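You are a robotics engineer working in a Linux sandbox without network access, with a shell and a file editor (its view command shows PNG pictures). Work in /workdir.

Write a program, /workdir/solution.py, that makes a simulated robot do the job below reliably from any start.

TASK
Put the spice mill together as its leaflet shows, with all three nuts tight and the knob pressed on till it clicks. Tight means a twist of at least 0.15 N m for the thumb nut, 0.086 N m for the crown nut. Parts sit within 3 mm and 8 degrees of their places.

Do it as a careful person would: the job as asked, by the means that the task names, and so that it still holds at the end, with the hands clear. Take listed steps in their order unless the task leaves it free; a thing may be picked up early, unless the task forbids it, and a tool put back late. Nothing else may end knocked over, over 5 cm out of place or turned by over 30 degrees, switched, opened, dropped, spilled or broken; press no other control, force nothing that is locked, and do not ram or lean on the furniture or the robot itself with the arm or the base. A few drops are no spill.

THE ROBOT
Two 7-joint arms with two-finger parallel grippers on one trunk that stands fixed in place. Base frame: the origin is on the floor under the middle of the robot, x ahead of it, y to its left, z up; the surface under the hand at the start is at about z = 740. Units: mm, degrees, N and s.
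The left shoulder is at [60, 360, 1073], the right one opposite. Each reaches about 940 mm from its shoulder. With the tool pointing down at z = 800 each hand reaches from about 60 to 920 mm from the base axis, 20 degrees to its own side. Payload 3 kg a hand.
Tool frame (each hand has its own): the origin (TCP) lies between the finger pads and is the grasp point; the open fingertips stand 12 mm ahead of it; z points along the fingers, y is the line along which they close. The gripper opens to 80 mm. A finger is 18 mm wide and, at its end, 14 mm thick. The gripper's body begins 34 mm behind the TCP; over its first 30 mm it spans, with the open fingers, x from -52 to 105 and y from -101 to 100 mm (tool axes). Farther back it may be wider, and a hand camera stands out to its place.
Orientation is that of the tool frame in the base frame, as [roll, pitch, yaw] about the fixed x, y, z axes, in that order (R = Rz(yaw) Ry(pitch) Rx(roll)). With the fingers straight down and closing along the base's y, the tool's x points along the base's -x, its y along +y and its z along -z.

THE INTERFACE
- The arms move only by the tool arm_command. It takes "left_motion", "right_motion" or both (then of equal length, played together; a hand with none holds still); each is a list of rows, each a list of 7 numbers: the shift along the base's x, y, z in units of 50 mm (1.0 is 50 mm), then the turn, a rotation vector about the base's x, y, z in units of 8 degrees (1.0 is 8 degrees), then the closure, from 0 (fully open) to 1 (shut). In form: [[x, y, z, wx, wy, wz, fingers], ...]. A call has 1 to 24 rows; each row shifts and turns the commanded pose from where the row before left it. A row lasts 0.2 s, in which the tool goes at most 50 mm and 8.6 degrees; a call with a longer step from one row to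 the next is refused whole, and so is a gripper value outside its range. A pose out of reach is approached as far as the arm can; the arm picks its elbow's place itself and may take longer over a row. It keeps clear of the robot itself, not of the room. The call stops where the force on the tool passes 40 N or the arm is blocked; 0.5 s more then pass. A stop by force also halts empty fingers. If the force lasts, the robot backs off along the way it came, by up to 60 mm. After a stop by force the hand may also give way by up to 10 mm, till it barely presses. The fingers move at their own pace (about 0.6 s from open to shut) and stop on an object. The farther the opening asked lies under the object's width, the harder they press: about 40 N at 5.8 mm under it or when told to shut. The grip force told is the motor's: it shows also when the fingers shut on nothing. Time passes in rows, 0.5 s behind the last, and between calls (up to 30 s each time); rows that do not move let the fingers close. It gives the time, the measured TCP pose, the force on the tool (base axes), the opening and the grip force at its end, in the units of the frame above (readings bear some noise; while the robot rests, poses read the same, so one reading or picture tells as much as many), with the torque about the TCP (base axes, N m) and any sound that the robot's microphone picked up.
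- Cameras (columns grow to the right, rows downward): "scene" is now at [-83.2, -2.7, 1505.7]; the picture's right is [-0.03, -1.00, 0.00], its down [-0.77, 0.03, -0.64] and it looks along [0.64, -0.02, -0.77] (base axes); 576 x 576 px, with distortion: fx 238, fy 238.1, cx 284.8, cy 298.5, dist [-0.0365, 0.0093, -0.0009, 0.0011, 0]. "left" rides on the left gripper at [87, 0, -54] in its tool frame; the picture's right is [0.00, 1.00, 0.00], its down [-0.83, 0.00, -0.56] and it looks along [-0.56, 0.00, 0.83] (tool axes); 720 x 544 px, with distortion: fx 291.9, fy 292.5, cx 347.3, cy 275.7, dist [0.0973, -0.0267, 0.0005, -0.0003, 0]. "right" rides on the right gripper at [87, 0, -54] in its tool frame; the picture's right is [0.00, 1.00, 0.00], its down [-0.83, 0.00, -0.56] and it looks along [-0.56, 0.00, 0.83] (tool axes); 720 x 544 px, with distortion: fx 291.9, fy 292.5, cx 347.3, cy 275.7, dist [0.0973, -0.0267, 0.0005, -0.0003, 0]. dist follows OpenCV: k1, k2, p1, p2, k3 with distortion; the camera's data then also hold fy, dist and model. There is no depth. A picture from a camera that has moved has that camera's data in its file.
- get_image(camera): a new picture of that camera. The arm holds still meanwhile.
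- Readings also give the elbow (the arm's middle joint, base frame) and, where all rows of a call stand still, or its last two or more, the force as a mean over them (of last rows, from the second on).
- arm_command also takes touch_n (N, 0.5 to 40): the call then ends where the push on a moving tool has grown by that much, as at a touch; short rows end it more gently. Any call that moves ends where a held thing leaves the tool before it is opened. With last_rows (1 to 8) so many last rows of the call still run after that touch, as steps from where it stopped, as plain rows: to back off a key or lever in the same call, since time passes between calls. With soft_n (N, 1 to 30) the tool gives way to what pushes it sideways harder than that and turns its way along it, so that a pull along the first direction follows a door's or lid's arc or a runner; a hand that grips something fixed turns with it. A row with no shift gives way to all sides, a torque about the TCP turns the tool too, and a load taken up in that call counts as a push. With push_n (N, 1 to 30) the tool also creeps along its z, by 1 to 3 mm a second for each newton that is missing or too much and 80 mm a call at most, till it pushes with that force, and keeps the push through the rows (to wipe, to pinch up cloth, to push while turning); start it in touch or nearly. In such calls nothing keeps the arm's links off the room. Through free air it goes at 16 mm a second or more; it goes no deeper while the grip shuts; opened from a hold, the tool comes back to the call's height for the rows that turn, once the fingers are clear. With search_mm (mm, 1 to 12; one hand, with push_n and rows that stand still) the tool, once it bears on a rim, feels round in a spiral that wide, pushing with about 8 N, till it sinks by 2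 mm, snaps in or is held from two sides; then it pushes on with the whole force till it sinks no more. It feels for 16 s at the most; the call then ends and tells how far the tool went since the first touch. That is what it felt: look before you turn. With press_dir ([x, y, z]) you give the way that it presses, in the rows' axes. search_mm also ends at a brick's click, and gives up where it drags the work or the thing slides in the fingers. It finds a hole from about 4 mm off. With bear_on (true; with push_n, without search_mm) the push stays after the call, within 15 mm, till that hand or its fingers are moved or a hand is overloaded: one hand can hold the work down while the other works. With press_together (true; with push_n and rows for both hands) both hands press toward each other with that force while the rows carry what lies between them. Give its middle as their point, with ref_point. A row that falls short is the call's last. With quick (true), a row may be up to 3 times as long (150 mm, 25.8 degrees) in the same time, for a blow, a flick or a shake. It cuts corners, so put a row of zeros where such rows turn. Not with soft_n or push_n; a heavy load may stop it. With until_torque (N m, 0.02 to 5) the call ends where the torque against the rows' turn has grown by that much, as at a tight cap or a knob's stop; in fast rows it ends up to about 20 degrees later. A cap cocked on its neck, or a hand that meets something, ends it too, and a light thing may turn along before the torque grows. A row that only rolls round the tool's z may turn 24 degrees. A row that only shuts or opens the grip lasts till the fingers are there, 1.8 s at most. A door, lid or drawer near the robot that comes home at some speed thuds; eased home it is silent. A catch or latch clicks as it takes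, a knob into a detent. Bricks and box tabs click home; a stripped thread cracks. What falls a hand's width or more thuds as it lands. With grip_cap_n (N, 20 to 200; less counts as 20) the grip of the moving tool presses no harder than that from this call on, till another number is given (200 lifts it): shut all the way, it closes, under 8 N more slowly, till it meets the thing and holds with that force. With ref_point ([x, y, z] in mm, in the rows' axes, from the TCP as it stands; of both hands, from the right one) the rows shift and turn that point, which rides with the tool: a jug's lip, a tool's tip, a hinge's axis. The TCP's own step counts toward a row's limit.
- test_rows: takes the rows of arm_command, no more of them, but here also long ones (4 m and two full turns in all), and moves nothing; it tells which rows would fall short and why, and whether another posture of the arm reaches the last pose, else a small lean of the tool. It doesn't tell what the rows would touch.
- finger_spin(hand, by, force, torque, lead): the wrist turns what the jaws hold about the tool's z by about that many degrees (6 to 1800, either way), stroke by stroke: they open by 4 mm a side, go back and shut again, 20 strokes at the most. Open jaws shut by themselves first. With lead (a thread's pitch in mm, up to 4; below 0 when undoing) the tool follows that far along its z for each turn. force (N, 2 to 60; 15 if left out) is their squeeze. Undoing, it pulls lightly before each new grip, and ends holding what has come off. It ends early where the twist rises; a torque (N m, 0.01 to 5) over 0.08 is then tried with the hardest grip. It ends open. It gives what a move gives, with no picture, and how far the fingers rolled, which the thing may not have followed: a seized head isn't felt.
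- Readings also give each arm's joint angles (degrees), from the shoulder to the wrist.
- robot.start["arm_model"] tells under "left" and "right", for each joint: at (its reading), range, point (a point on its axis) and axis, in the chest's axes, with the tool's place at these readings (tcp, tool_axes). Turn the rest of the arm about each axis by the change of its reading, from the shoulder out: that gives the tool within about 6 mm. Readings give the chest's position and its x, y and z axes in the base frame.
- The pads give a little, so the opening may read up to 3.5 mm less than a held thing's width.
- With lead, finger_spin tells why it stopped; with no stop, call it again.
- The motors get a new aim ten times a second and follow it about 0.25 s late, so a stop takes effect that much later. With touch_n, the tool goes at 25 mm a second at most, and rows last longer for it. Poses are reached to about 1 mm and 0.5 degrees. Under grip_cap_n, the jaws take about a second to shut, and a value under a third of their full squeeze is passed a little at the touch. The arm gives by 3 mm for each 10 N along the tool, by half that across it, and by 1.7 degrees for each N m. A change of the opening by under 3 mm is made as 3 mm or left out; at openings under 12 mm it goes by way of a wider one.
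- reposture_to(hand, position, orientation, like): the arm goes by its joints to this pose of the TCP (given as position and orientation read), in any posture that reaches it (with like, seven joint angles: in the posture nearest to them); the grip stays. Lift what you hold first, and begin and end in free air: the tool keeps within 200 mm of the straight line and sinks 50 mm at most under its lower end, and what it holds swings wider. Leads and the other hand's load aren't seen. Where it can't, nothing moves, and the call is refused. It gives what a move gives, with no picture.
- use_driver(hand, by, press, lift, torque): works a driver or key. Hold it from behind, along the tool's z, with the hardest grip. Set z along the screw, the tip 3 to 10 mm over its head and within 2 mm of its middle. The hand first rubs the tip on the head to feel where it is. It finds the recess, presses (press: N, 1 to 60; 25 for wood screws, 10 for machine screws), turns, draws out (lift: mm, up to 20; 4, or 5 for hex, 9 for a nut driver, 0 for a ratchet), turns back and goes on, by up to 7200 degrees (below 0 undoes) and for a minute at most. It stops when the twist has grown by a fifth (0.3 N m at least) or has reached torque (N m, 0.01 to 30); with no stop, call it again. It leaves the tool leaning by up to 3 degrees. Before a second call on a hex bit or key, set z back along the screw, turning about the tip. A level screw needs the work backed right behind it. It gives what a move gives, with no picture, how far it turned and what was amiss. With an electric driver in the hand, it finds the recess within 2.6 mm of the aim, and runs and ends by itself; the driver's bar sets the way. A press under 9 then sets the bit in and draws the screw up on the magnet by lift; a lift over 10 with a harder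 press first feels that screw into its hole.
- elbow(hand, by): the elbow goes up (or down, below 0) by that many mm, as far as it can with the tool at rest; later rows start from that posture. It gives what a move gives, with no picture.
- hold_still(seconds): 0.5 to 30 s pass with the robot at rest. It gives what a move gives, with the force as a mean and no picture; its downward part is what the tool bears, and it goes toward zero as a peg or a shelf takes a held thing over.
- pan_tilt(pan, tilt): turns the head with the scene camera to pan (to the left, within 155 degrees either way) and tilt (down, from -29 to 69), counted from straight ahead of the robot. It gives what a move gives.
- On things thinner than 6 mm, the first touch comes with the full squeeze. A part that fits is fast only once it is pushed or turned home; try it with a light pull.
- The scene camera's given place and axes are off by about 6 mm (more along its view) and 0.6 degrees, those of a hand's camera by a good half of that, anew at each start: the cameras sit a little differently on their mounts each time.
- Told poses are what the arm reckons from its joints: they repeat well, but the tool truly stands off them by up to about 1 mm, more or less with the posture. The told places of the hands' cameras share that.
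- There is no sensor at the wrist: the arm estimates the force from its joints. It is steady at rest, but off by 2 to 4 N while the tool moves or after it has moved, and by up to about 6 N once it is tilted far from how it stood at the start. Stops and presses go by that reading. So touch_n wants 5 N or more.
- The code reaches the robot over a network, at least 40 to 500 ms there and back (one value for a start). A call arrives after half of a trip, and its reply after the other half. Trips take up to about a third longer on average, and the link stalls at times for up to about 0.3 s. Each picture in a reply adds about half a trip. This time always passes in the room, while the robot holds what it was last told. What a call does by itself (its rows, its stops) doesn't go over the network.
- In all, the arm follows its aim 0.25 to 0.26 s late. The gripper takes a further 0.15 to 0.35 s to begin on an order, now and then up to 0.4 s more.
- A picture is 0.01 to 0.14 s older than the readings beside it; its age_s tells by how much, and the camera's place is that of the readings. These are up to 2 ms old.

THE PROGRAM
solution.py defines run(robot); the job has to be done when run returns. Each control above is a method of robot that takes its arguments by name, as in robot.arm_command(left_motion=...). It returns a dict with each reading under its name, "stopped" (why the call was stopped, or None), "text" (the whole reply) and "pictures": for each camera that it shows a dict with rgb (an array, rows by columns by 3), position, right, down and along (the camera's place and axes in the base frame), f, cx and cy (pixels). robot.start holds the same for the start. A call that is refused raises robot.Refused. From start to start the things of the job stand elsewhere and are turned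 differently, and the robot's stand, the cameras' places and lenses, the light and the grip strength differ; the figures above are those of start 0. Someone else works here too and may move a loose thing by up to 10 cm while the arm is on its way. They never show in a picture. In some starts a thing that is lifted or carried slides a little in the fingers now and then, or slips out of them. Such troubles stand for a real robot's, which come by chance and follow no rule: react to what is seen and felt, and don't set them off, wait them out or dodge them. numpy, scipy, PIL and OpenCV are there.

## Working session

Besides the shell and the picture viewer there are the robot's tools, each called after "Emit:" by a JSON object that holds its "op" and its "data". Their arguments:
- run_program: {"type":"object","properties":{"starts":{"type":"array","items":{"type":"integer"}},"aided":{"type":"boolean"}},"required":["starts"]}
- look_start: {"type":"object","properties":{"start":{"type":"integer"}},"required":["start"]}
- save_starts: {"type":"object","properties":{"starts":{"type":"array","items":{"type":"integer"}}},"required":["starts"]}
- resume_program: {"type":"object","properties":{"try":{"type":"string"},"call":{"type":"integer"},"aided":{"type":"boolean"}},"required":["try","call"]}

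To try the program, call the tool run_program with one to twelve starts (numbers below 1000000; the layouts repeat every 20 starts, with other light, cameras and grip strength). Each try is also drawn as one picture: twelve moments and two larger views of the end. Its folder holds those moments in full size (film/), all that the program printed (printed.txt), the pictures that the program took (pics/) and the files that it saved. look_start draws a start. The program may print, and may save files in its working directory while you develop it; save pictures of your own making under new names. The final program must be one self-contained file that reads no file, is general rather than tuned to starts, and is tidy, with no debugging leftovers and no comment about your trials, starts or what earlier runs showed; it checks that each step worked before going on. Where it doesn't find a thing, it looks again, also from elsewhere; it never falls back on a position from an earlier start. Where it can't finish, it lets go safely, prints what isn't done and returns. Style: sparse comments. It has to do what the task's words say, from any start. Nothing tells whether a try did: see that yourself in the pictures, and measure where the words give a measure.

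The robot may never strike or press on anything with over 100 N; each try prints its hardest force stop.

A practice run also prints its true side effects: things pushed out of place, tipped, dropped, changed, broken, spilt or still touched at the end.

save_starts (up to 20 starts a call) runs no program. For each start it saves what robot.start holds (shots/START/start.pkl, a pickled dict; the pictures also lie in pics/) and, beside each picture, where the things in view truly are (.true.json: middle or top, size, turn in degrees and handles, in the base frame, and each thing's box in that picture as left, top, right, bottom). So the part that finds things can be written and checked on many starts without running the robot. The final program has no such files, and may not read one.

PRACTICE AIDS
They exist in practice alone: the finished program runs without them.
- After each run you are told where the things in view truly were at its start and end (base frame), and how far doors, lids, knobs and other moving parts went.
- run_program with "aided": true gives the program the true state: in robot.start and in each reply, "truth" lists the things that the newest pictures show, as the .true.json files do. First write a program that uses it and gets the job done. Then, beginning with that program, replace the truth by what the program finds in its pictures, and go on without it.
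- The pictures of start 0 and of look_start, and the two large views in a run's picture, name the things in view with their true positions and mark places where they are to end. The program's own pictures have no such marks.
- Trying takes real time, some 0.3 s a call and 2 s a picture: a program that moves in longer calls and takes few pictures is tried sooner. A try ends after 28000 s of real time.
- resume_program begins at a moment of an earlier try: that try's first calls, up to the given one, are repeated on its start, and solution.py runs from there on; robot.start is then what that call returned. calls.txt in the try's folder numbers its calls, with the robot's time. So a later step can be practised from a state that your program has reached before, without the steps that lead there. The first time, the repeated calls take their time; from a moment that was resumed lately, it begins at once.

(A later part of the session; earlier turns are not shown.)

```bash
cd /workdir && cat src/f_survey.py src/h_box.py
```

```text
# ---------------------------------------------------------------- finding things

# the easily mistaken ones come last, when the others' places are taken
PARTS = ('hopper', 'crank', 'ring', 'collar', 'block', 'spindle', 'drawer', 'washer', 'cone',
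         'thumb nut', 'thumb nut', 'spacer', 'crown nut', 'knob')
LABEL = np.array([(x, -70.2, z) for x in range(-20, 21, 4) for z in range(55, 64, 2)])
STATIONS = ((520, 330, -24), (720, 330, -12), (720, 90, -12), (520, 90, -24))
DETOURS = ((0, 0, 0), (-50, 40, 20), (-20, -50, -20))

# the tilts at which a round part rests when it has fallen over, and where along its axis it is then gripped
FALLEN = {'knob': ((90,), 27), 'spindle': ((92.6,), 70), 'spacer': ((90,), 14), 'cone': ((103.6, 180), 13),
          'thumb nut': ((90, 180), 13.5), 'crown nut': ((90,), 13.5)}


def tilts(name):
    return (0, *FALLEN[name][0]) if name in FALLEN else (0,)


def rested(shape, pose):
    """The shape, turned as in this pose, set on the level zero with its middle over the origin."""
    pose = frame(rotation=pose[:3, :3])
    return shift(*-apply(pose, shape.middle)[:2], -shape.span(pose)[0]) @ pose


class Survey(Bench):
    surveys = 0
    calibrated = False

    def survey(self):
        """Looks over the whole table, from other places each time, and finds everything anew."""
        views = self.overview()
        self.spot_box(views)
        views += self.box_views()
        if not self.calibrated:
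            self.calibrate(views)
        elif len(self.mill) == 1:
            self.set_box(refine(self.hide(views[-8:], self.box), self.box.shape, self.box.pose, UPRIGHT, reaches=(10, 5, 3, 2))[0])
            self.face_box(views)
        self.find_box(views[-8:], 10)
        self.spot_parts(views)

    def overview(self):
        dx, dy, yaw = DETOURS[self.surveys % len(DETOURS)]
        self.surveys += 1
        views = []
        for arm in sorted(self.arms, key=lambda arm: arm.parked):
            for x, y, pitch in STATIONS:
                self.travel(arm, tool_at([x + dx, arm.sign * (y + dy), TABLE + 260], arm.sign * yaw, pitch), OPEN)
                views.append(arm.view())
        return views

    def box_views(self):
        views = []
        for arm in sorted(self.arms, key=lambda arm: arm.parked):
            ahead = bearing(spot(self.box.pose) - arm.shoulder)
            for back, side, height, yaw, pitch in ((110, 90, 190, 0, 0), (60, -90, 215, 0, -25), (20, 0, 200, 60, 0), (20, 0, 200, -60, 0)):
                place = spot(self.box.pose) + side * heading(ahead + 90) + height * UP
                poses = (tool_at(place - k * heading(ahead), ahead + yaw, pitch) for k in range(back, 400, 20))
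                self.travel(arm, next(filter(arm.reaches, poses)))
                views.append(arm.view())
        return views

    def spot_box(self, views):
        score, pose = Chart(views).search('box', np.eye(4), 1)[0]
        if score < 0.2:
            raise Failed('the box is not to be seen')
        if self.named('box'):
            self.set_box(rolled(pose, 90 * round(wrap(yaw_of(self.box.pose) - yaw_of(pose)) / 90)))
        else:
            self.things.append(Thing('box', pose))

    def calibrate(self, views):
        """Finds, on the box, how each hand's camera truly sits."""
        for _ in range(2):
            for arm in self.arms:
                own = [view for view in views if view.arm is arm]
                pose, support = refine(own[-4:], self.box.shape, self.box.pose, UPRIGHT, reaches=(14, 10, 7, 5, 3, 2, 1.5, 1.5), mount=True)
                if support < 0.4:
                    raise Failed('the box does not show clearly')
                arm.mount = inverse(own[-1].told) @ own[-1].pose
                for view in own:
                    view.pose = view.told @ arm.mount
            self.set_box(pose)
            self.face_box(views)
        self.calibrated = True

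    def face_box(self, views):
        """Tells the box's front by its studs and notches and by the yellow label over the drawer."""
        def merit(pose):
            seen = [(view, view.sees(apply(pose, LABEL), (self.box.shape, pose))) for view in views]
            tints = [np.quantile(view.tint(view.sample(view.pixels(apply(pose, LABEL[shown]))))[:, 1], 0.8)
                     for view, shown in seen if shown.mean() > 0.6]
            return rate(views, self.box.shape, pose, [np.eye(4)], 1.0)[0] + (np.median(tints) if tints else 0.06)

        self.set_box(max((self.box.pose @ turn(z=yaw) for yaw in (0, 90, 180, 270)), key=merit))

    def find_box(self, views, reach=6):
        self.hide(views, self.box)
        pose, support = refine(views, self.box.shape, self.box.pose, UPRIGHT, reaches=(reach, 4, 3, 2, 1.5, 1.5))
        self.note('box', self.box, views, pose, support)
        if support < 0.45:
            raise Failed('the box is not where it was')
        self.set_box(pose)

    def measure(self, views, thing, reach=6.0):
        """Fits the thing near its known pose. Returns the pose and its support."""
        self.hide(views, thing)
        arc = 24 if lies(thing.pose) or thing.name == 'ring' else 8 if thing.shape.period and thing.name != 'spindle' else 0
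        pose, _ = sweep(views, thing.shape, thing.pose, reach, reach / 6, range(-arc, arc + 1, 4))
        spread = (2, 2, 3, 6, 6) if thing.caught else UPRIGHT[:5]
        return refine(views, thing.shape, pose, (*spread, 20 if arc else 0.01), pivot=thing.shape.middle)

    def spot_parts(self, views):
        """Keeps the parts that are where they were and searches for the others."""
        known, self.things, self.fixtures = [t for t in self.things if t not in self.mill], self.mill, []
        for thing in known:
            if not thing.caught and self.examine(thing, views) > 0.6:
                self.things.append(thing)
        chart = Chart(self.hide(views, None))
        for name in PARTS:
            if len(self.named(name)) < PARTS.count(name):
                merit, support, thing = self.best_match(name, self.on_table(name, chart), views)
                if support < 0.7 and name in self.targets:
                    others = (self.best_match(name, self.on_lid(name, views), views),
                              self.best_match(name, self.over_seat(name, views), views, True))
                    merit, support, thing = max((merit, support, thing), *others, key=lambda match: match[0])
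                if support > 0.42:
                    self.admit(thing)
        self.fixtures = [Thing('clutter', standing(0, 0), Terrain(chart, self.things))]

    def on_table(self, name, chart):
        shape, count = SHAPES[name], 4 + 2 * PARTS.count(name)
        matches = [(0.4, block.pose @ shift(z=6)) for block in self.named('block') if name == 'spindle']
        for tilt in tilts(name)[name == 'spindle':]:
            matches += [(score * (0.8 if tilt else 1), pose) for score, pose in chart.search(name, rested(shape, turn(y=tilt)), count)]
        return matches

    def on_lid(self, name, views):
        middle = spot(self.box.pose)[:2]
        chart = Chart(self.hide(views, self.box), middle - 112, middle + 112)
        return [match for tilt in tilts(name)[name == 'spindle':]
                for match in chart.search(name, raised(rested(SHAPES[name], turn(y=tilt)), LID), 3)]

    def over_seat(self, name, views):
        """Matches for a part that has gone onto its shaft, all the way or not."""
        shape, seat = SHAPES[name], self.box.pose @ self.targets[name]
        moves = [turn(z=yaw) @ turn(x=tilt) for yaw in range(0, shape.period or 1, 4) for tilt in ((0, 10, -10) if name == 'ring' else (0,))]
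        views = sorted(self.hide(views, None), key=lambda view: norm(spot(view.pose) - spot(seat)))[:6]
        scores = {z: rate(views, shape, raised(seat, z), moves, 1.0) for z in range(0, 22, 2)}
        return [(score.max() / 2, raised(seat, z) @ moves[score.argmax()]) for z, score in scores.items()]

    def best_match(self, name, matches, views, caught=False):
        """The merit and support of the likeliest match, and the thing there."""
        best = (0.0, 0.0, None)
        for score, pose in sorted(matches, key=lambda match: -match[0]):
            if score > 0.08 and score + 0.85 > best[0]:
                thing = Thing(name, pose)
                thing.caught = caught
                support = self.examine(thing, views)
                if support and score + support > best[0]:
                    best = (score + support, support, thing)
        return best

    def examine(self, thing, views):
        """Fits the thing to the nearest pictures, if its place is free. Returns the support."""
        hosts = self.mill if thing.caught else self.named('block') if thing.name == 'spindle' else []
        if self.room(thing.shape, thing.pose, hosts) < -3 or any(
                norm(thing.middle - other.middle) < 12 for other in self.obstacles(hosts)):
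            return 0.0
        views = sorted(self.hide(views, thing), key=lambda view: norm(spot(view.pose) - spot(thing.pose)))
        shown = (view for view in views if len(view.edges(thing.shape, thing.pose)) > 0.4 * len(thing.shape.edges))
        views = list(itertools.islice(shown, 4))
        if not views:
            return 0.0
        pose, support = self.measure(views, thing, 12 if thing.name == 'drawer' else 4)
        self.note('spotted', thing, views[:1], pose, support)
        thing.pose = pose
        return support

    def admit(self, thing):
        self.things.append(thing)
        if thing.caught:
            seat, target = inverse(self.box.pose) @ thing.pose, self.targets[thing.name]
            thing.pose = frame(spot(thing.pose)) @ turn(z=yaw_of(thing.pose))
            askew = wrap(yaw_of(seat) - yaw_of(target), 180) if thing.shape.period == 180 else 0
            if seat[2, 3] - target[2, 3] < 2 and tilt_of(seat) < 5 and abs(askew) < 5 and thing.name not in ('crank', 'knob'):
                thing.seat, thing.pose = target.copy(), self.box.pose @ target


# ---------------------------------------------------------------- room to work

# what the drawer and the hand that holds it sweep in front of the box
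CORRIDOR = Shape([Block(-38, 46, -220, -85, 9, 50), Block(-68, 78, -196, -90, 24, 70), Block(-103, 112, -204, -85, 70, 250),
                  Block(-20, 42, -290, -200, 82, 250)])
FINISHED = Shape([Block(-87, 87, -87, 87, 0, 10), Block(-79, 79, -79, 79, 10, 99), Block(-10, 10, -100, -79, 18, 42),
                  Round(99, 162, 46), Block(0, 85, -14, 14, 128, 156)])


class Placing(Handling):
    def place_box(self):
        """Takes the box to where both hands reach it, its front toward the robot and the drawer's way free."""
        fixed, berths = [t for t in self.things if t not in self.movable], collections.Counter()
        for _ in range(20):
            path, in_path, in_front = self.plan_box(fixed, berths)
            stranded = self.stranded(path[-1])
            reserved = [Thing('box', pose) for pose in path[::3] + path[-1:]] + [Thing('corridor', path[-1], CORRIDOR)]
            first = in_path + [t for t in stranded if berths[t] < 125]
            if not first and len(path) > 1:
                self.move_box(path)
            elif first or in_front:
                for thing in first or in_front:
                    move = self.plan_aside(thing, reserved=reserved)
                    if move:
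                        self.carry(thing, move)
                        break
                else:
                    fixed += first or in_front
                    berths.update({t: 25 if berths[t] else 50 for t in stranded})
            else:
                return
        raise Failed('there is no room for the box')

    def stranded(self, place):
        """The parts that the hand could not get at with the finished mill at this place."""
        self.fixtures.append(Thing('mill', place, FINISHED))
        parts = [t for t in self.movable if apart(place, t.pose) < 240
                 and not any(self.grasps(t, t.pose, pitches, skip=self.movable + [self.box]) for pitches in PITCHES)]
        self.fixtures.pop()
        return parts

    def plan_box(self, fixed, berths):
        """The way of the box that disturbs least: the poses, the parts in its path and before its front."""
        x, y, yaw = *spot(self.box.pose)[:2], yaw_of(self.box.pose)
        arm = min(self.arms, key=lambda arm: norm(spot(self.box.pose) - arm.shoulder))
        xs, ys, yaws = x + np.arange(-260, 101, 10), y + np.arange(-220, 221, 10), yaw + np.arange(0, 360, 7.5)
        start = (26, 22, 0)
        places = np.stack(np.meshgrid(xs, ys, [TABLE], indexing='ij'), -1)[:, :, 0]
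        turns = np.array([turn(z=a)[:3, :3] for a in yaws])
        stretch = {a: np.linalg.norm((places - a.shoulder)[..., :2], axis=2)[..., None] for a in self.arms}
        askew = abs(wrap(yaws + 90))
        excess = np.maximum(np.maximum(*stretch.values()) - 725, 545 - places[..., :1]) / 4
        excess = np.maximum(excess, askew - 12)
        goals = excess <= 0
        goals[start] = excess[start] < 4
        closed = np.broadcast_to((stretch[arm] > max(stretch[arm][start], 760)) | (places[..., :1] < 480), goals.shape).copy()

        rim = rectangle(-85, 85, -85, 85, 4, 20)[:, :3]
        lane = CORRIDOR.skin[::7]
        goal_places, goal_turns = (values[index] for values, index in ((places, np.nonzero(goals)[:2]), (turns, np.nonzero(goals)[2])))
        effort = np.full(goals.shape, np.inf)
        effort[goals] = np.broadcast_to(askew, goals.shape)[goals] / 4 + np.linalg.norm(goal_places[:, :2] - (620, 0), axis=1) / 25
        for fixture in self.fixtures:
            room = fixture.shape.distance(places[:, :, None, None] + (rim @ turns.transpose(0, 2, 1)) - TABLE * UP).min(-1)
            closed |= room < min(10, room[start])
            room = fixture.shape.distance(goal_places[:, None] + lane @ goal_turns.transpose(0, 2, 1) - TABLE * UP).min(-1)
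            effort[goals] += 60 * (room < 0)

        parts = self.things[1:]
        hits, blocks = np.zeros((2, *goals.shape), int)
        for bit, part in enumerate(parts):
            points = apply(part.pose, part.shape.skin[::1 + len(part.shape.skin) // 150])
            room = np.stack([np.linalg.norm(np.maximum(abs(((points - places[:, :, None]) @ r)[..., :2]) - 85, 0), axis=-1).min(-1)
                             for r in turns], -1)
            hit = room < min(11, room[start] - 0.5)
            block = CORRIDOR.distance((points - goal_places[:, None]) @ goal_turns).min(-1) < 3
            block &= part.name != 'drawer'
            if part in self.movable:
                effort[goals] += np.clip(50 - room[goals], 0, 30) / 3 + 200 * (room[goals] < berths[part])
            if part in fixed:
                closed |= hit
                effort[goals] += np.where(block, np.inf, 0)
            else:
                hits |= hit.astype(int) << bit
                blocks[goals] |= block.astype(int) << bit

        def toll(bits):
            return sum(25 + part.shape.radius / 2 for bit, part in enumerate(parts) if bits >> bit & 1) if bits else 0

        steps = [(step, norm(step) / 2) for step in itertools.product((-1, 0, 1), repeat=3) if any(step)]
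        closed[[0, -1]] = closed[:, [0, -1]] = True
        queue, before, best = [(0.0, start, 0, start)], {}, (np.inf, None, 0)
        while queue and queue[0][0] < best[0]:
            cost, node, bits, parent = heapq.heappop(queue)
            if node in before:
                continue
            before[node] = parent
            best = min(best, (cost + effort[node] + toll(blocks[node] & ~bits), node, bits), key=lambda end: end[0])
            for (i, j, k), length in steps:
                other = (node[0] + i, node[1] + j, (node[2] + k) % len(yaws))
                if other not in before and not closed[other]:
                    extra = length + 12 * (node == start) + toll(hits[other] & ~bits)
                    heapq.heappush(queue, (cost + extra, other, bits | hits[other], node))
        _, node, bits = best
        if node is None:
            raise Failed('there is no room for the box')
        nodes = [node]
        while nodes[0] != start:
            nodes.insert(0, before[nodes[0]])
        path = [standing(xs[i], ys[j], yaws[k], self.box.pose[2, 3] - TABLE) for i, j, k in nodes]
        return path, *([part for bit, part in enumerate(parts) if mask >> bit & 1] for mask in (bits, blocks[node]))

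    def box_grip(self, path):
        """As much of the path as one grip lasts, the arm and the grip: one finger in the socket, one on the lid's rim."""
        def course(arm, grip):
            return list(itertools.takewhile(lambda pose: arm.reaches(pose @ grip, 4)
                                            and self.clearance(arm, pose @ grip, 66, [self.box]) > 6, path))

        grips = [turn(z=side) @ tool_at([0, 49.5, 83.5], yaw) for side in ALONG + ACROSS for yaw in ALONG]
        return max(((course(arm, grip), arm, grip) for arm in self.arms for grip in grips),
                   key=lambda way: 10 * len(way[0]) - max([way[1].strain(pose @ way[2]) for pose in way[0]], default=0))

    def move_box(self, path):
        path, arm, grip = self.box_grip(path)
        if len(path) < 2:
            raise Failed('the box cannot be taken hold of')
        arm.opening = 66
        self.find_box(self.looks(arm, self.box.pose @ grip, (70, 100), (100, 125)))
        tool = self.box.pose @ grip
        arm.move(raised(tool, arm.aim[2, 3] - tool[2, 3]), raised(tool, 10), step=20)
        if not arm.ease(tool, 8) or abs(arm.grip(0) - 52.5) > 3:
            arm.grip(66)
            raise Failed("the fingers did not find the box's socket")
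        lifts = [raised(tool, z) for z in (3, 6, 9)]
        done = arm.play(lifts + [raised(pose @ grip, 9) for pose in path[1:]]) and arm.slide([0, 0, -9], step=2)
        self.trace(arm, 'moved box %d' % len(path))
        self.set_box(standing(*spot(arm.pose @ inverse(grip))[:2], facing(arm.pose) - facing(grip), self.box.pose[2, 3] - TABLE))
        if not done:
            arm.ease(self.box.pose @ grip, 12)
        arm.grip(66)
        arm.slide([0, 0, 40], step=15)
        if not done:
            raise Failed('the box did not come along')
        views = []
        for side in (-40, 40):
            self.travel(arm, tool_at(spot(self.box.pose) + [-130, side, 180], -side / 2), 40)
            views.append(arm.view())
        self.find_box(views, 10)
        self.face_box(views)
```

```bash
cd /workdir && cat src/g_hands.py
```

```text
# ---------------------------------------------------------------- picking and putting down

ALL_ROUND = tuple(range(0, 360, 15))
ALONG, ACROSS = (0, 180), (90, 270)
PITCHES = ((0,), (15, -15), (24, -30, -42), (-47,))
SLANTS = (30, 24, -47)

# a standing part's grips: x, y and the fingertips' height in its frame, its width there, the hand's yaws;
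# the first is the one that it is fitted with
GRIPS = {
    'drawer': [((0, 15, 15), 58, ACROSS), ((0, 50, 22), 58, ACROSS), ((0, 85, 22), 58, ACROSS),
               ((0, -2, 29), 12, ALONG), ((0, 98, 20), 4, ALONG)],
    'spindle': [((0, 0, 63), 9, ALL_ROUND)],
    'cone': [((0, 0, 2), 29.5, ALL_ROUND)],
    'ring': [((0, 0, 8.5), 44.6, [way + off for way in ALONG for off in range(-40, 41, 10)]),
             ((32.5, 0, 2), 7, ALONG), ((-32.5, 0, 2), 7, ALONG)],
    'spacer': [((0, 0, 8), 15.5, ALL_ROUND)],
    'hopper': [((0, 0, 32.5), 21, ALONG), ((0, 0, 37), 21, ALL_ROUND)],
    'thumb nut': [((0, 0, 6.5), 24, ALL_ROUND)],
    'washer': [((0, 0, 1.2), 22, ALL_ROUND)],
    'collar': [((0, 0, 1.5), 37.6, ALL_ROUND)],
    'crank': [((18, 0, 1.5), 18, ALONG), ((36, 0, 1.5), 18, ALONG), ((55, 0, 1.5), 18, ALONG), ((72, 0, 9), 6, ACROSS)],
    'crown nut': [((0, 0, 3), 22.8, ALL_ROUND)],
    'knob': [((0, 0, 17), 26, ALL_ROUND)],
}


def grasp_at(anchor, yaw, pitch):
    """The tool pose whose pads are centred over the anchor and reach down to it."""
    sine, cosine = np.sin(np.radians(pitch)), np.cos(np.radians(pitch))
    return anchor @ tool_at(-3.5 * sine * heading(yaw) + (12 * cosine + 8.5 * abs(sine)) * UP, yaw, pitch)


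def grips_of(thing, pose):
    """The thing's grips at this pose: anchor, width and yaws."""
    shape, grips = thing.shape, GRIPS[thing.name]
    if not fallen(pose):
        return [(pose @ shift(*point), span, yaws) for point, span, yaws in grips]
    ways = [(FALLEN[thing.name][1], grips[0][1], ALONG if lies(pose) else ALL_ROUND)]
    if lies(pose) and shape.height < 60:
        ways.append((shape.middle[2], shape.height, ACROSS))
    floor, points = shape.span(pose)[0], apply(pose, [(0, 0, station) for station, _, _ in ways])
    return [(shift(x, y, max(z - 7, floor + 1.5)) @ turn(z=bearing(pose[:3, 2])), span, yaws)
            for (x, y, z), (_, span, yaws) in zip(points, ways)]


Grasp = collections.namedtuple('Grasp', 'arm hold span opening merit')

# a grasp, how the thing is to rest, and the pose near to that in which it is let go
Move = collections.namedtuple('Move', 'grasp rest release')


class Handling(Survey):
    def grasps(self, thing, pose, pitches=(0,), any_grip=True, skip=()):
        """The free grasps of the thing at this pose, best first."""
        grips, found, skip = grips_of(thing, pose), [], [thing, *skip]
        for rank, (anchor, span, yaws) in enumerate(grips if any_grip else grips[:1]):
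            for arm, yaw, pitch in itertools.product(self.arms, yaws, pitches):
                tool = grasp_at(anchor, yaw, pitch)
                if not arm.reaches(tool, 8 if pitch > -45 else 1):
                    continue
                for opening in (min(span + 20, OPEN), span + 9):
                    room = self.clearance(arm, tool, opening, skip)
                    if room > 1:
                        room = min(room, *(self.clearance(arm, raised(tool, z), opening, skip) for z in (25, 55)))
                    if room > 6 or room < -6:
                        break
                if room > (1 if pose[2, 3] > TABLE + 50 else 2.5):
                    merit = min(room, 14) - rank - abs(pitch) / 6 - arm.strain(tool)
                    found.append(Grasp(arm, inverse(tool) @ pose, span, opening, merit))
        return sorted(found, key=lambda grasp: -grasp.merit)

    def vantage(self, arm, tool, heights, rolls=(0,)):
        """The first free pose above the tool pose from which its place can be seen."""
        for back, height, roll in itertools.product((0, 35, 70), heights, rolls):
            pose = frame(back * heading(bearing(arm.shoulder - spot(tool)))) @ rolled(raised(tool, height), roll)
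            if arm.reaches(pose, 4) and self.passable(arm, [pose], 10):
                return pose
        raise Failed('there is no place to look from')

    def looks(self, arm, tool, heights, side_heights=None):
        """A picture of the tool pose's place from straight above it and, with side_heights, one from another side first."""
        side = 1 if wrap(yaw_of(arm.aim) - yaw_of(tool)) > 0 else -1
        views = []
        for choice, rolls in ((side_heights, (70 * side, -70 * side, 45 * side, -45 * side, 0)), (heights, (0,))):
            if choice:
                self.travel(arm, self.vantage(arm, tool, choice, rolls))
                views.append(arm.view())
        return views

    def see_load(self, arm, view):
        """The held thing's pose in the tool frame, as it shows."""
        view.hiders = []
        pivot = spot(inverse(arm.hold) @ shift(z=3.5))
        pose, support = refine([view], arm.load.shape, view.tool @ arm.hold, (3, 0.3, 3, 0.3, 4, 0.3),
                               view.tool[:3, :3], pivot, (12, 8, 5, 3, 2, 1.5, 1.5))
        self.note('held', arm.load, [view], pose, support, view.tool @ arm.hold)
        return inverse(view.tool) @ pose

    def has_slid(self, arm, view):
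        """Whether the held thing shows elsewhere in the fingers than when it was taken; its hold then follows."""
        arm.check_grip()
        hold = self.see_load(arm, view)
        now, *earlier = (view.pixels(apply(view.tool @ h, arm.load.shape.edges[:, :3])) for h in (hold, arm.hold, arm.sight))
        moved = min(np.linalg.norm(now - pixels, axis=1).mean() for pixels in earlier) * view.scale(spot(view.tool))
        if moved > 1.7:
            self.trace(arm, 'SLID %.1f' % moved)
            arm.hold = arm.sight = hold
        return moved > 1.7

    def pick(self, thing, grasp):
        """Returns the arm that holds the thing, or None if a closer look has called for another grasp."""
        arm = grasp.arm
        arm.opening = grasp.opening
        tool = thing.pose @ inverse(grasp.hold)
        top = max(self.CRUISE - self.lowest(arm, tool), 70)
        views = self.looks(arm, tool, (45, 70, 100, top), (top, top + 30))
        pose, support = self.measure(views, thing)
        self.note('found', thing, views, pose, support)
        if support < 0.4 or refine(views[-1:], thing.shape, pose, (0.5, 0.5, 0.5, 0.01, 0.01, 1), reaches=(1.5,))[1] < 0.3:
            self.forget(thing)
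            raise Failed('the %s is not where it was' % thing.name)
        thing.pose = pose = frame(spot(pose)) @ turn(z=yaw_of(pose)) if thing.caught else pose
        planned, tool = tool, pose @ inverse(grasp.hold)
        if abs(wrap(facing(tool) - facing(planned))) > 15 or self.clearance(arm, tool, grasp.opening, [thing]) < 0:
            return None
        above = arm.aim[2, 3] - tool[2, 3]
        arm.move(raised(tool, above), raised(tool, min(thing.top + 4 - self.lowest(arm, tool), above)), step=20)
        if not arm.ease(tool, 10):
            self.forget(thing)
            raise Failed('the hand met something at the %s' % thing.name)
        arm.settle(tool)
        if abs(arm.grip(0) - grasp.span + 1) > 3:
            self.forget(thing)
            raise Failed('the %s is not in the fingers' % thing.name)
        arm.load, arm.grasp, arm.origin, arm.hold = thing, grasp, pose, inverse(arm.pose) @ pose
        arm.hold[1, 3] = grasp.hold[1, 3]
        arm.sight = self.see_load(arm, arm.view())
        if not arm.slide([0, 0, 30], step=10):
            raise Failed('the %s could not be lifted' % thing.name)
        return arm

    def let_go(self, arm):
        thing = arm.load
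        thing.pose = arm.pose @ arm.hold
        arm.grip(arm.width + 12)
        arm.load = None
        arm.slide([0, 0, max(thing.top + 12 - self.lowest(arm, arm.aim), 20)], step=15)

    def left_to_go(self, arm, place):
        return float((arm.pose @ arm.hold)[2, 3] - place[2, 3])

    def sink(self, arm, place, entry, beyond=0.0, slack=1.5):
        """Lowers the held thing to a place, from entry mm above it by touch, feeling for the hole where it is caught."""
        start = raised(place, entry + 3) @ inverse(arm.hold)
        arm.move(raised(start, arm.aim[2, 3] - start[2, 3]), step=30)
        arm.move(start, step=15)
        arm.check_grip()
        arm.settle(start)
        twist = {'hopper': 1.2, 'crank': 5}.get(arm.load.name, 0)
        for trial in (0, 0, 1, -2, 3, -4, 5, -6) if twist else (0,) * 4:
            if trial:
                axis = frame(spot(arm.pose @ arm.hold))
                arm.move(raised(arm.aim, 2), raised(axis @ turn(z=trial * twist) @ inverse(axis) @ arm.aim, 2))
            for _ in range(4):
                left = self.left_to_go(arm, place)
                arm.slide([0, 0, -left - beyond], touch_n=6)
                self.trace(arm, 'sink %.1f' % self.left_to_go(arm, place))
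                arm.check_grip()
                if self.left_to_go(arm, place) < slack:
                    return
                if left - self.left_to_go(arm, place) < 1.5:
                    break
            if not trial or arm.load.name == 'crank':
                arm.play([arm.aim] * 3, push_n=6, search_mm=3, press_dir=[0, 0, -1])
                self.trace(arm, 'search %.1f' % self.left_to_go(arm, place))
        raise Failed('the %s does not go down' % arm.load.name)

    def put_down(self, arm, rest, release):
        thing = arm.load
        self.travel(arm, raised(release @ inverse(arm.hold), 45))
        self.has_slid(arm, arm.view())
        if thing.name == 'spindle' and not fallen(rest):
            self.sink(arm, release, 16)
        else:
            arm.move(raised(release @ inverse(arm.hold), 14), step=15)
            arm.ease(raised(release @ inverse(arm.hold), -0.5), 7)
        arm.check_grip()
        short = self.left_to_go(arm, release)
        self.let_go(arm)
        thing.pose, thing.caught = rest, False
        if short > 4:
            self.forget(thing)
            raise Failed('the %s did not come down level' % thing.name)

    def free_spots(self, thing, reserved):
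        """Places on the table with room for the thing, the handiest first."""
        spots = np.array([(x, y, TABLE) for x in range(380, 781, 20) for y in range(-400, 281, 20)], float)
        size = max(np.linalg.norm((thing.shape.skin - thing.shape.middle)[:, :2], axis=1).max(), thing.shape.height / 2)
        spare = np.full(len(spots), 45.0)
        for other in self.obstacles([thing]) + reserved:
            distance = np.min([other.shape.distance(apply(inverse(other.pose), spots + z * UP)) for z in (3, 20)], axis=0)
            spare = np.minimum(spare, distance - size - (30 if other.shape.height > 60 else 0))
        cost = np.linalg.norm(spots - spot(thing.pose), axis=1) / 20 + np.linalg.norm(spots[:, :2] - (470, 0), axis=1) / 10 - spare
        chosen = []
        for index in np.argsort(cost):
            if spare[index] > 14 and all(norm(spots[index] - other) > 55 for other in chosen):
                chosen.append(spots[index])
                yield spots[index, :2]

    def find_move(self, thing, moves, reserved, wanted):
        """One of the moves, carried over to a place on the table that the hand can bring the thing to."""
        for x, y in self.free_spots(thing, reserved) if moves else ():
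            options = [(m.grasp, place, place @ m.rest, place @ m.release @ inverse(m.grasp.hold), m.release)
                       for place in (standing(x, y, yaw) for yaw in range(0, 360, 30)) for m in moves]
            options = [option for option in options if option[0].arm.reaches(option[3], 25)]
            refused = []
            for grasp, place, rest, tool, release in sorted(options, key=lambda o: o[0].arm.strain(o[3]) - o[0].merit)[:40]:
                if any(np.allclose(rest, other) for other in refused) or len(refused) > (6 if thing.shape.period or lies(rest) else 0):
                    continue
                if self.clearance(grasp.arm, tool, grasp.span + 14, [thing]) > 3:
                    if wanted(rest):
                        return Move(grasp, rest, place @ release)
                    refused.append(rest)
        return None

    def tippings(self, thing, pose):
        """The moves that bring a fallen thing nearer to upright, by turning it about the fingers' closing line."""
        moves = []
        for grasp in self.grasps(thing, pose, SLANTS, False)[:12] if fallen(pose) else ():
            axis = np.cross(UP, (pose @ inverse(grasp.hold))[:3, 2])
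            axis /= norm(axis)
            tilt = max(t for t in tilts(thing.name) if t < tilt_of(pose) - 45)
            turned = [rested(thing.shape, turn(*axis * (tilt_of(pose) - tilt - short)) @ pose) for short in (0, 6, 12, 17)]
            for release in turned if abs(tilt_of(turned[0]) - tilt) < 5 else ():
                hand = apply(release @ inverse(grasp.hold), hand_shape(round(grasp.span + 14)).skin)
                if hand[:, 2].min() > -3:
                    moves.append(Move(grasp, turned[0], raised(release, max(2 - hand[:, 2].min(), 0))))
                    break
        return moves

    def plan_aside(self, thing, wanted=None, reserved=()):
        """A move to a free place; a fallen thing is stood up on the way, as far as that can be done from there."""
        def leads_on(pose):
            if fallen(pose) and thing.name != 'spindle':
                return self.tippings(thing, pose)
            return wanted(pose) if wanted else self.grasps(thing, pose, any_grip=False)

        if thing.name == 'spindle' and not fallen(thing.pose):
            return None
        rest, reserved = rested(thing.shape, thing.pose), list(reserved)
        move = thing.name != 'spindle' and self.find_move(thing, self.tippings(thing, thing.pose), reserved, leads_on)
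        for pitches in PITCHES:
            move = move or self.find_move(
                thing, [Move(grasp, rest, rest) for grasp in self.grasps(thing, thing.pose, pitches)[:12]], reserved, leads_on)
        return move

    def carry(self, thing, move):
        self.trace(move.grasp.arm, 'carry %s to %s pitch %.0f tilt %.0f' % (thing.name, spot(move.rest)[:2], lean_of(thing.pose @ inverse(move.grasp.hold)), tilt_of(move.release)))
        if self.pick(thing, move.grasp):
            self.put_down(move.grasp.arm, move.rest, move.release)

    def clear_around(self, thing, reserved):
        """Takes the nearest loose part away from the thing."""
        zone = Thing('zone', standing(*thing.middle[:2]), Shape([Round(0, 50, 115)]))
        for other in sorted(self.movable, key=lambda other: norm(other.middle - thing.middle)):
            if other is not thing and gap(other.shape, other.pose, zone.shape, zone.pose) < 0:
                move = self.plan_aside(other, reserved=[zone, *reserved])
                if move:
                    self.carry(other, move)
                    return True
        return False

    def fetch(self, thing, usable, reserved=()):
        """Picks the thing in a usable grasp, by way of another place if need be."""
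        def best(pose):
            if thing.name == 'spindle':
                choices = (SLANTS[:2],) if fallen(pose) else PITCHES
            else:
                choices = () if fallen(pose) else PITCHES[:1]
            return next((g for pitches in choices for g in self.grasps(thing, pose, pitches, False) if usable(g)), None)

        for _ in range(8):
            grasp = not thing.caught and best(thing.pose)
            if not grasp:
                move = self.plan_aside(thing, best, reserved)
                if move:
                    self.carry(thing, move)
                elif not self.clear_around(thing, reserved):
                    break
            elif self.pick(thing, grasp):
                return grasp.arm
        raise Failed('there is no way to take the %s' % thing.name)
```

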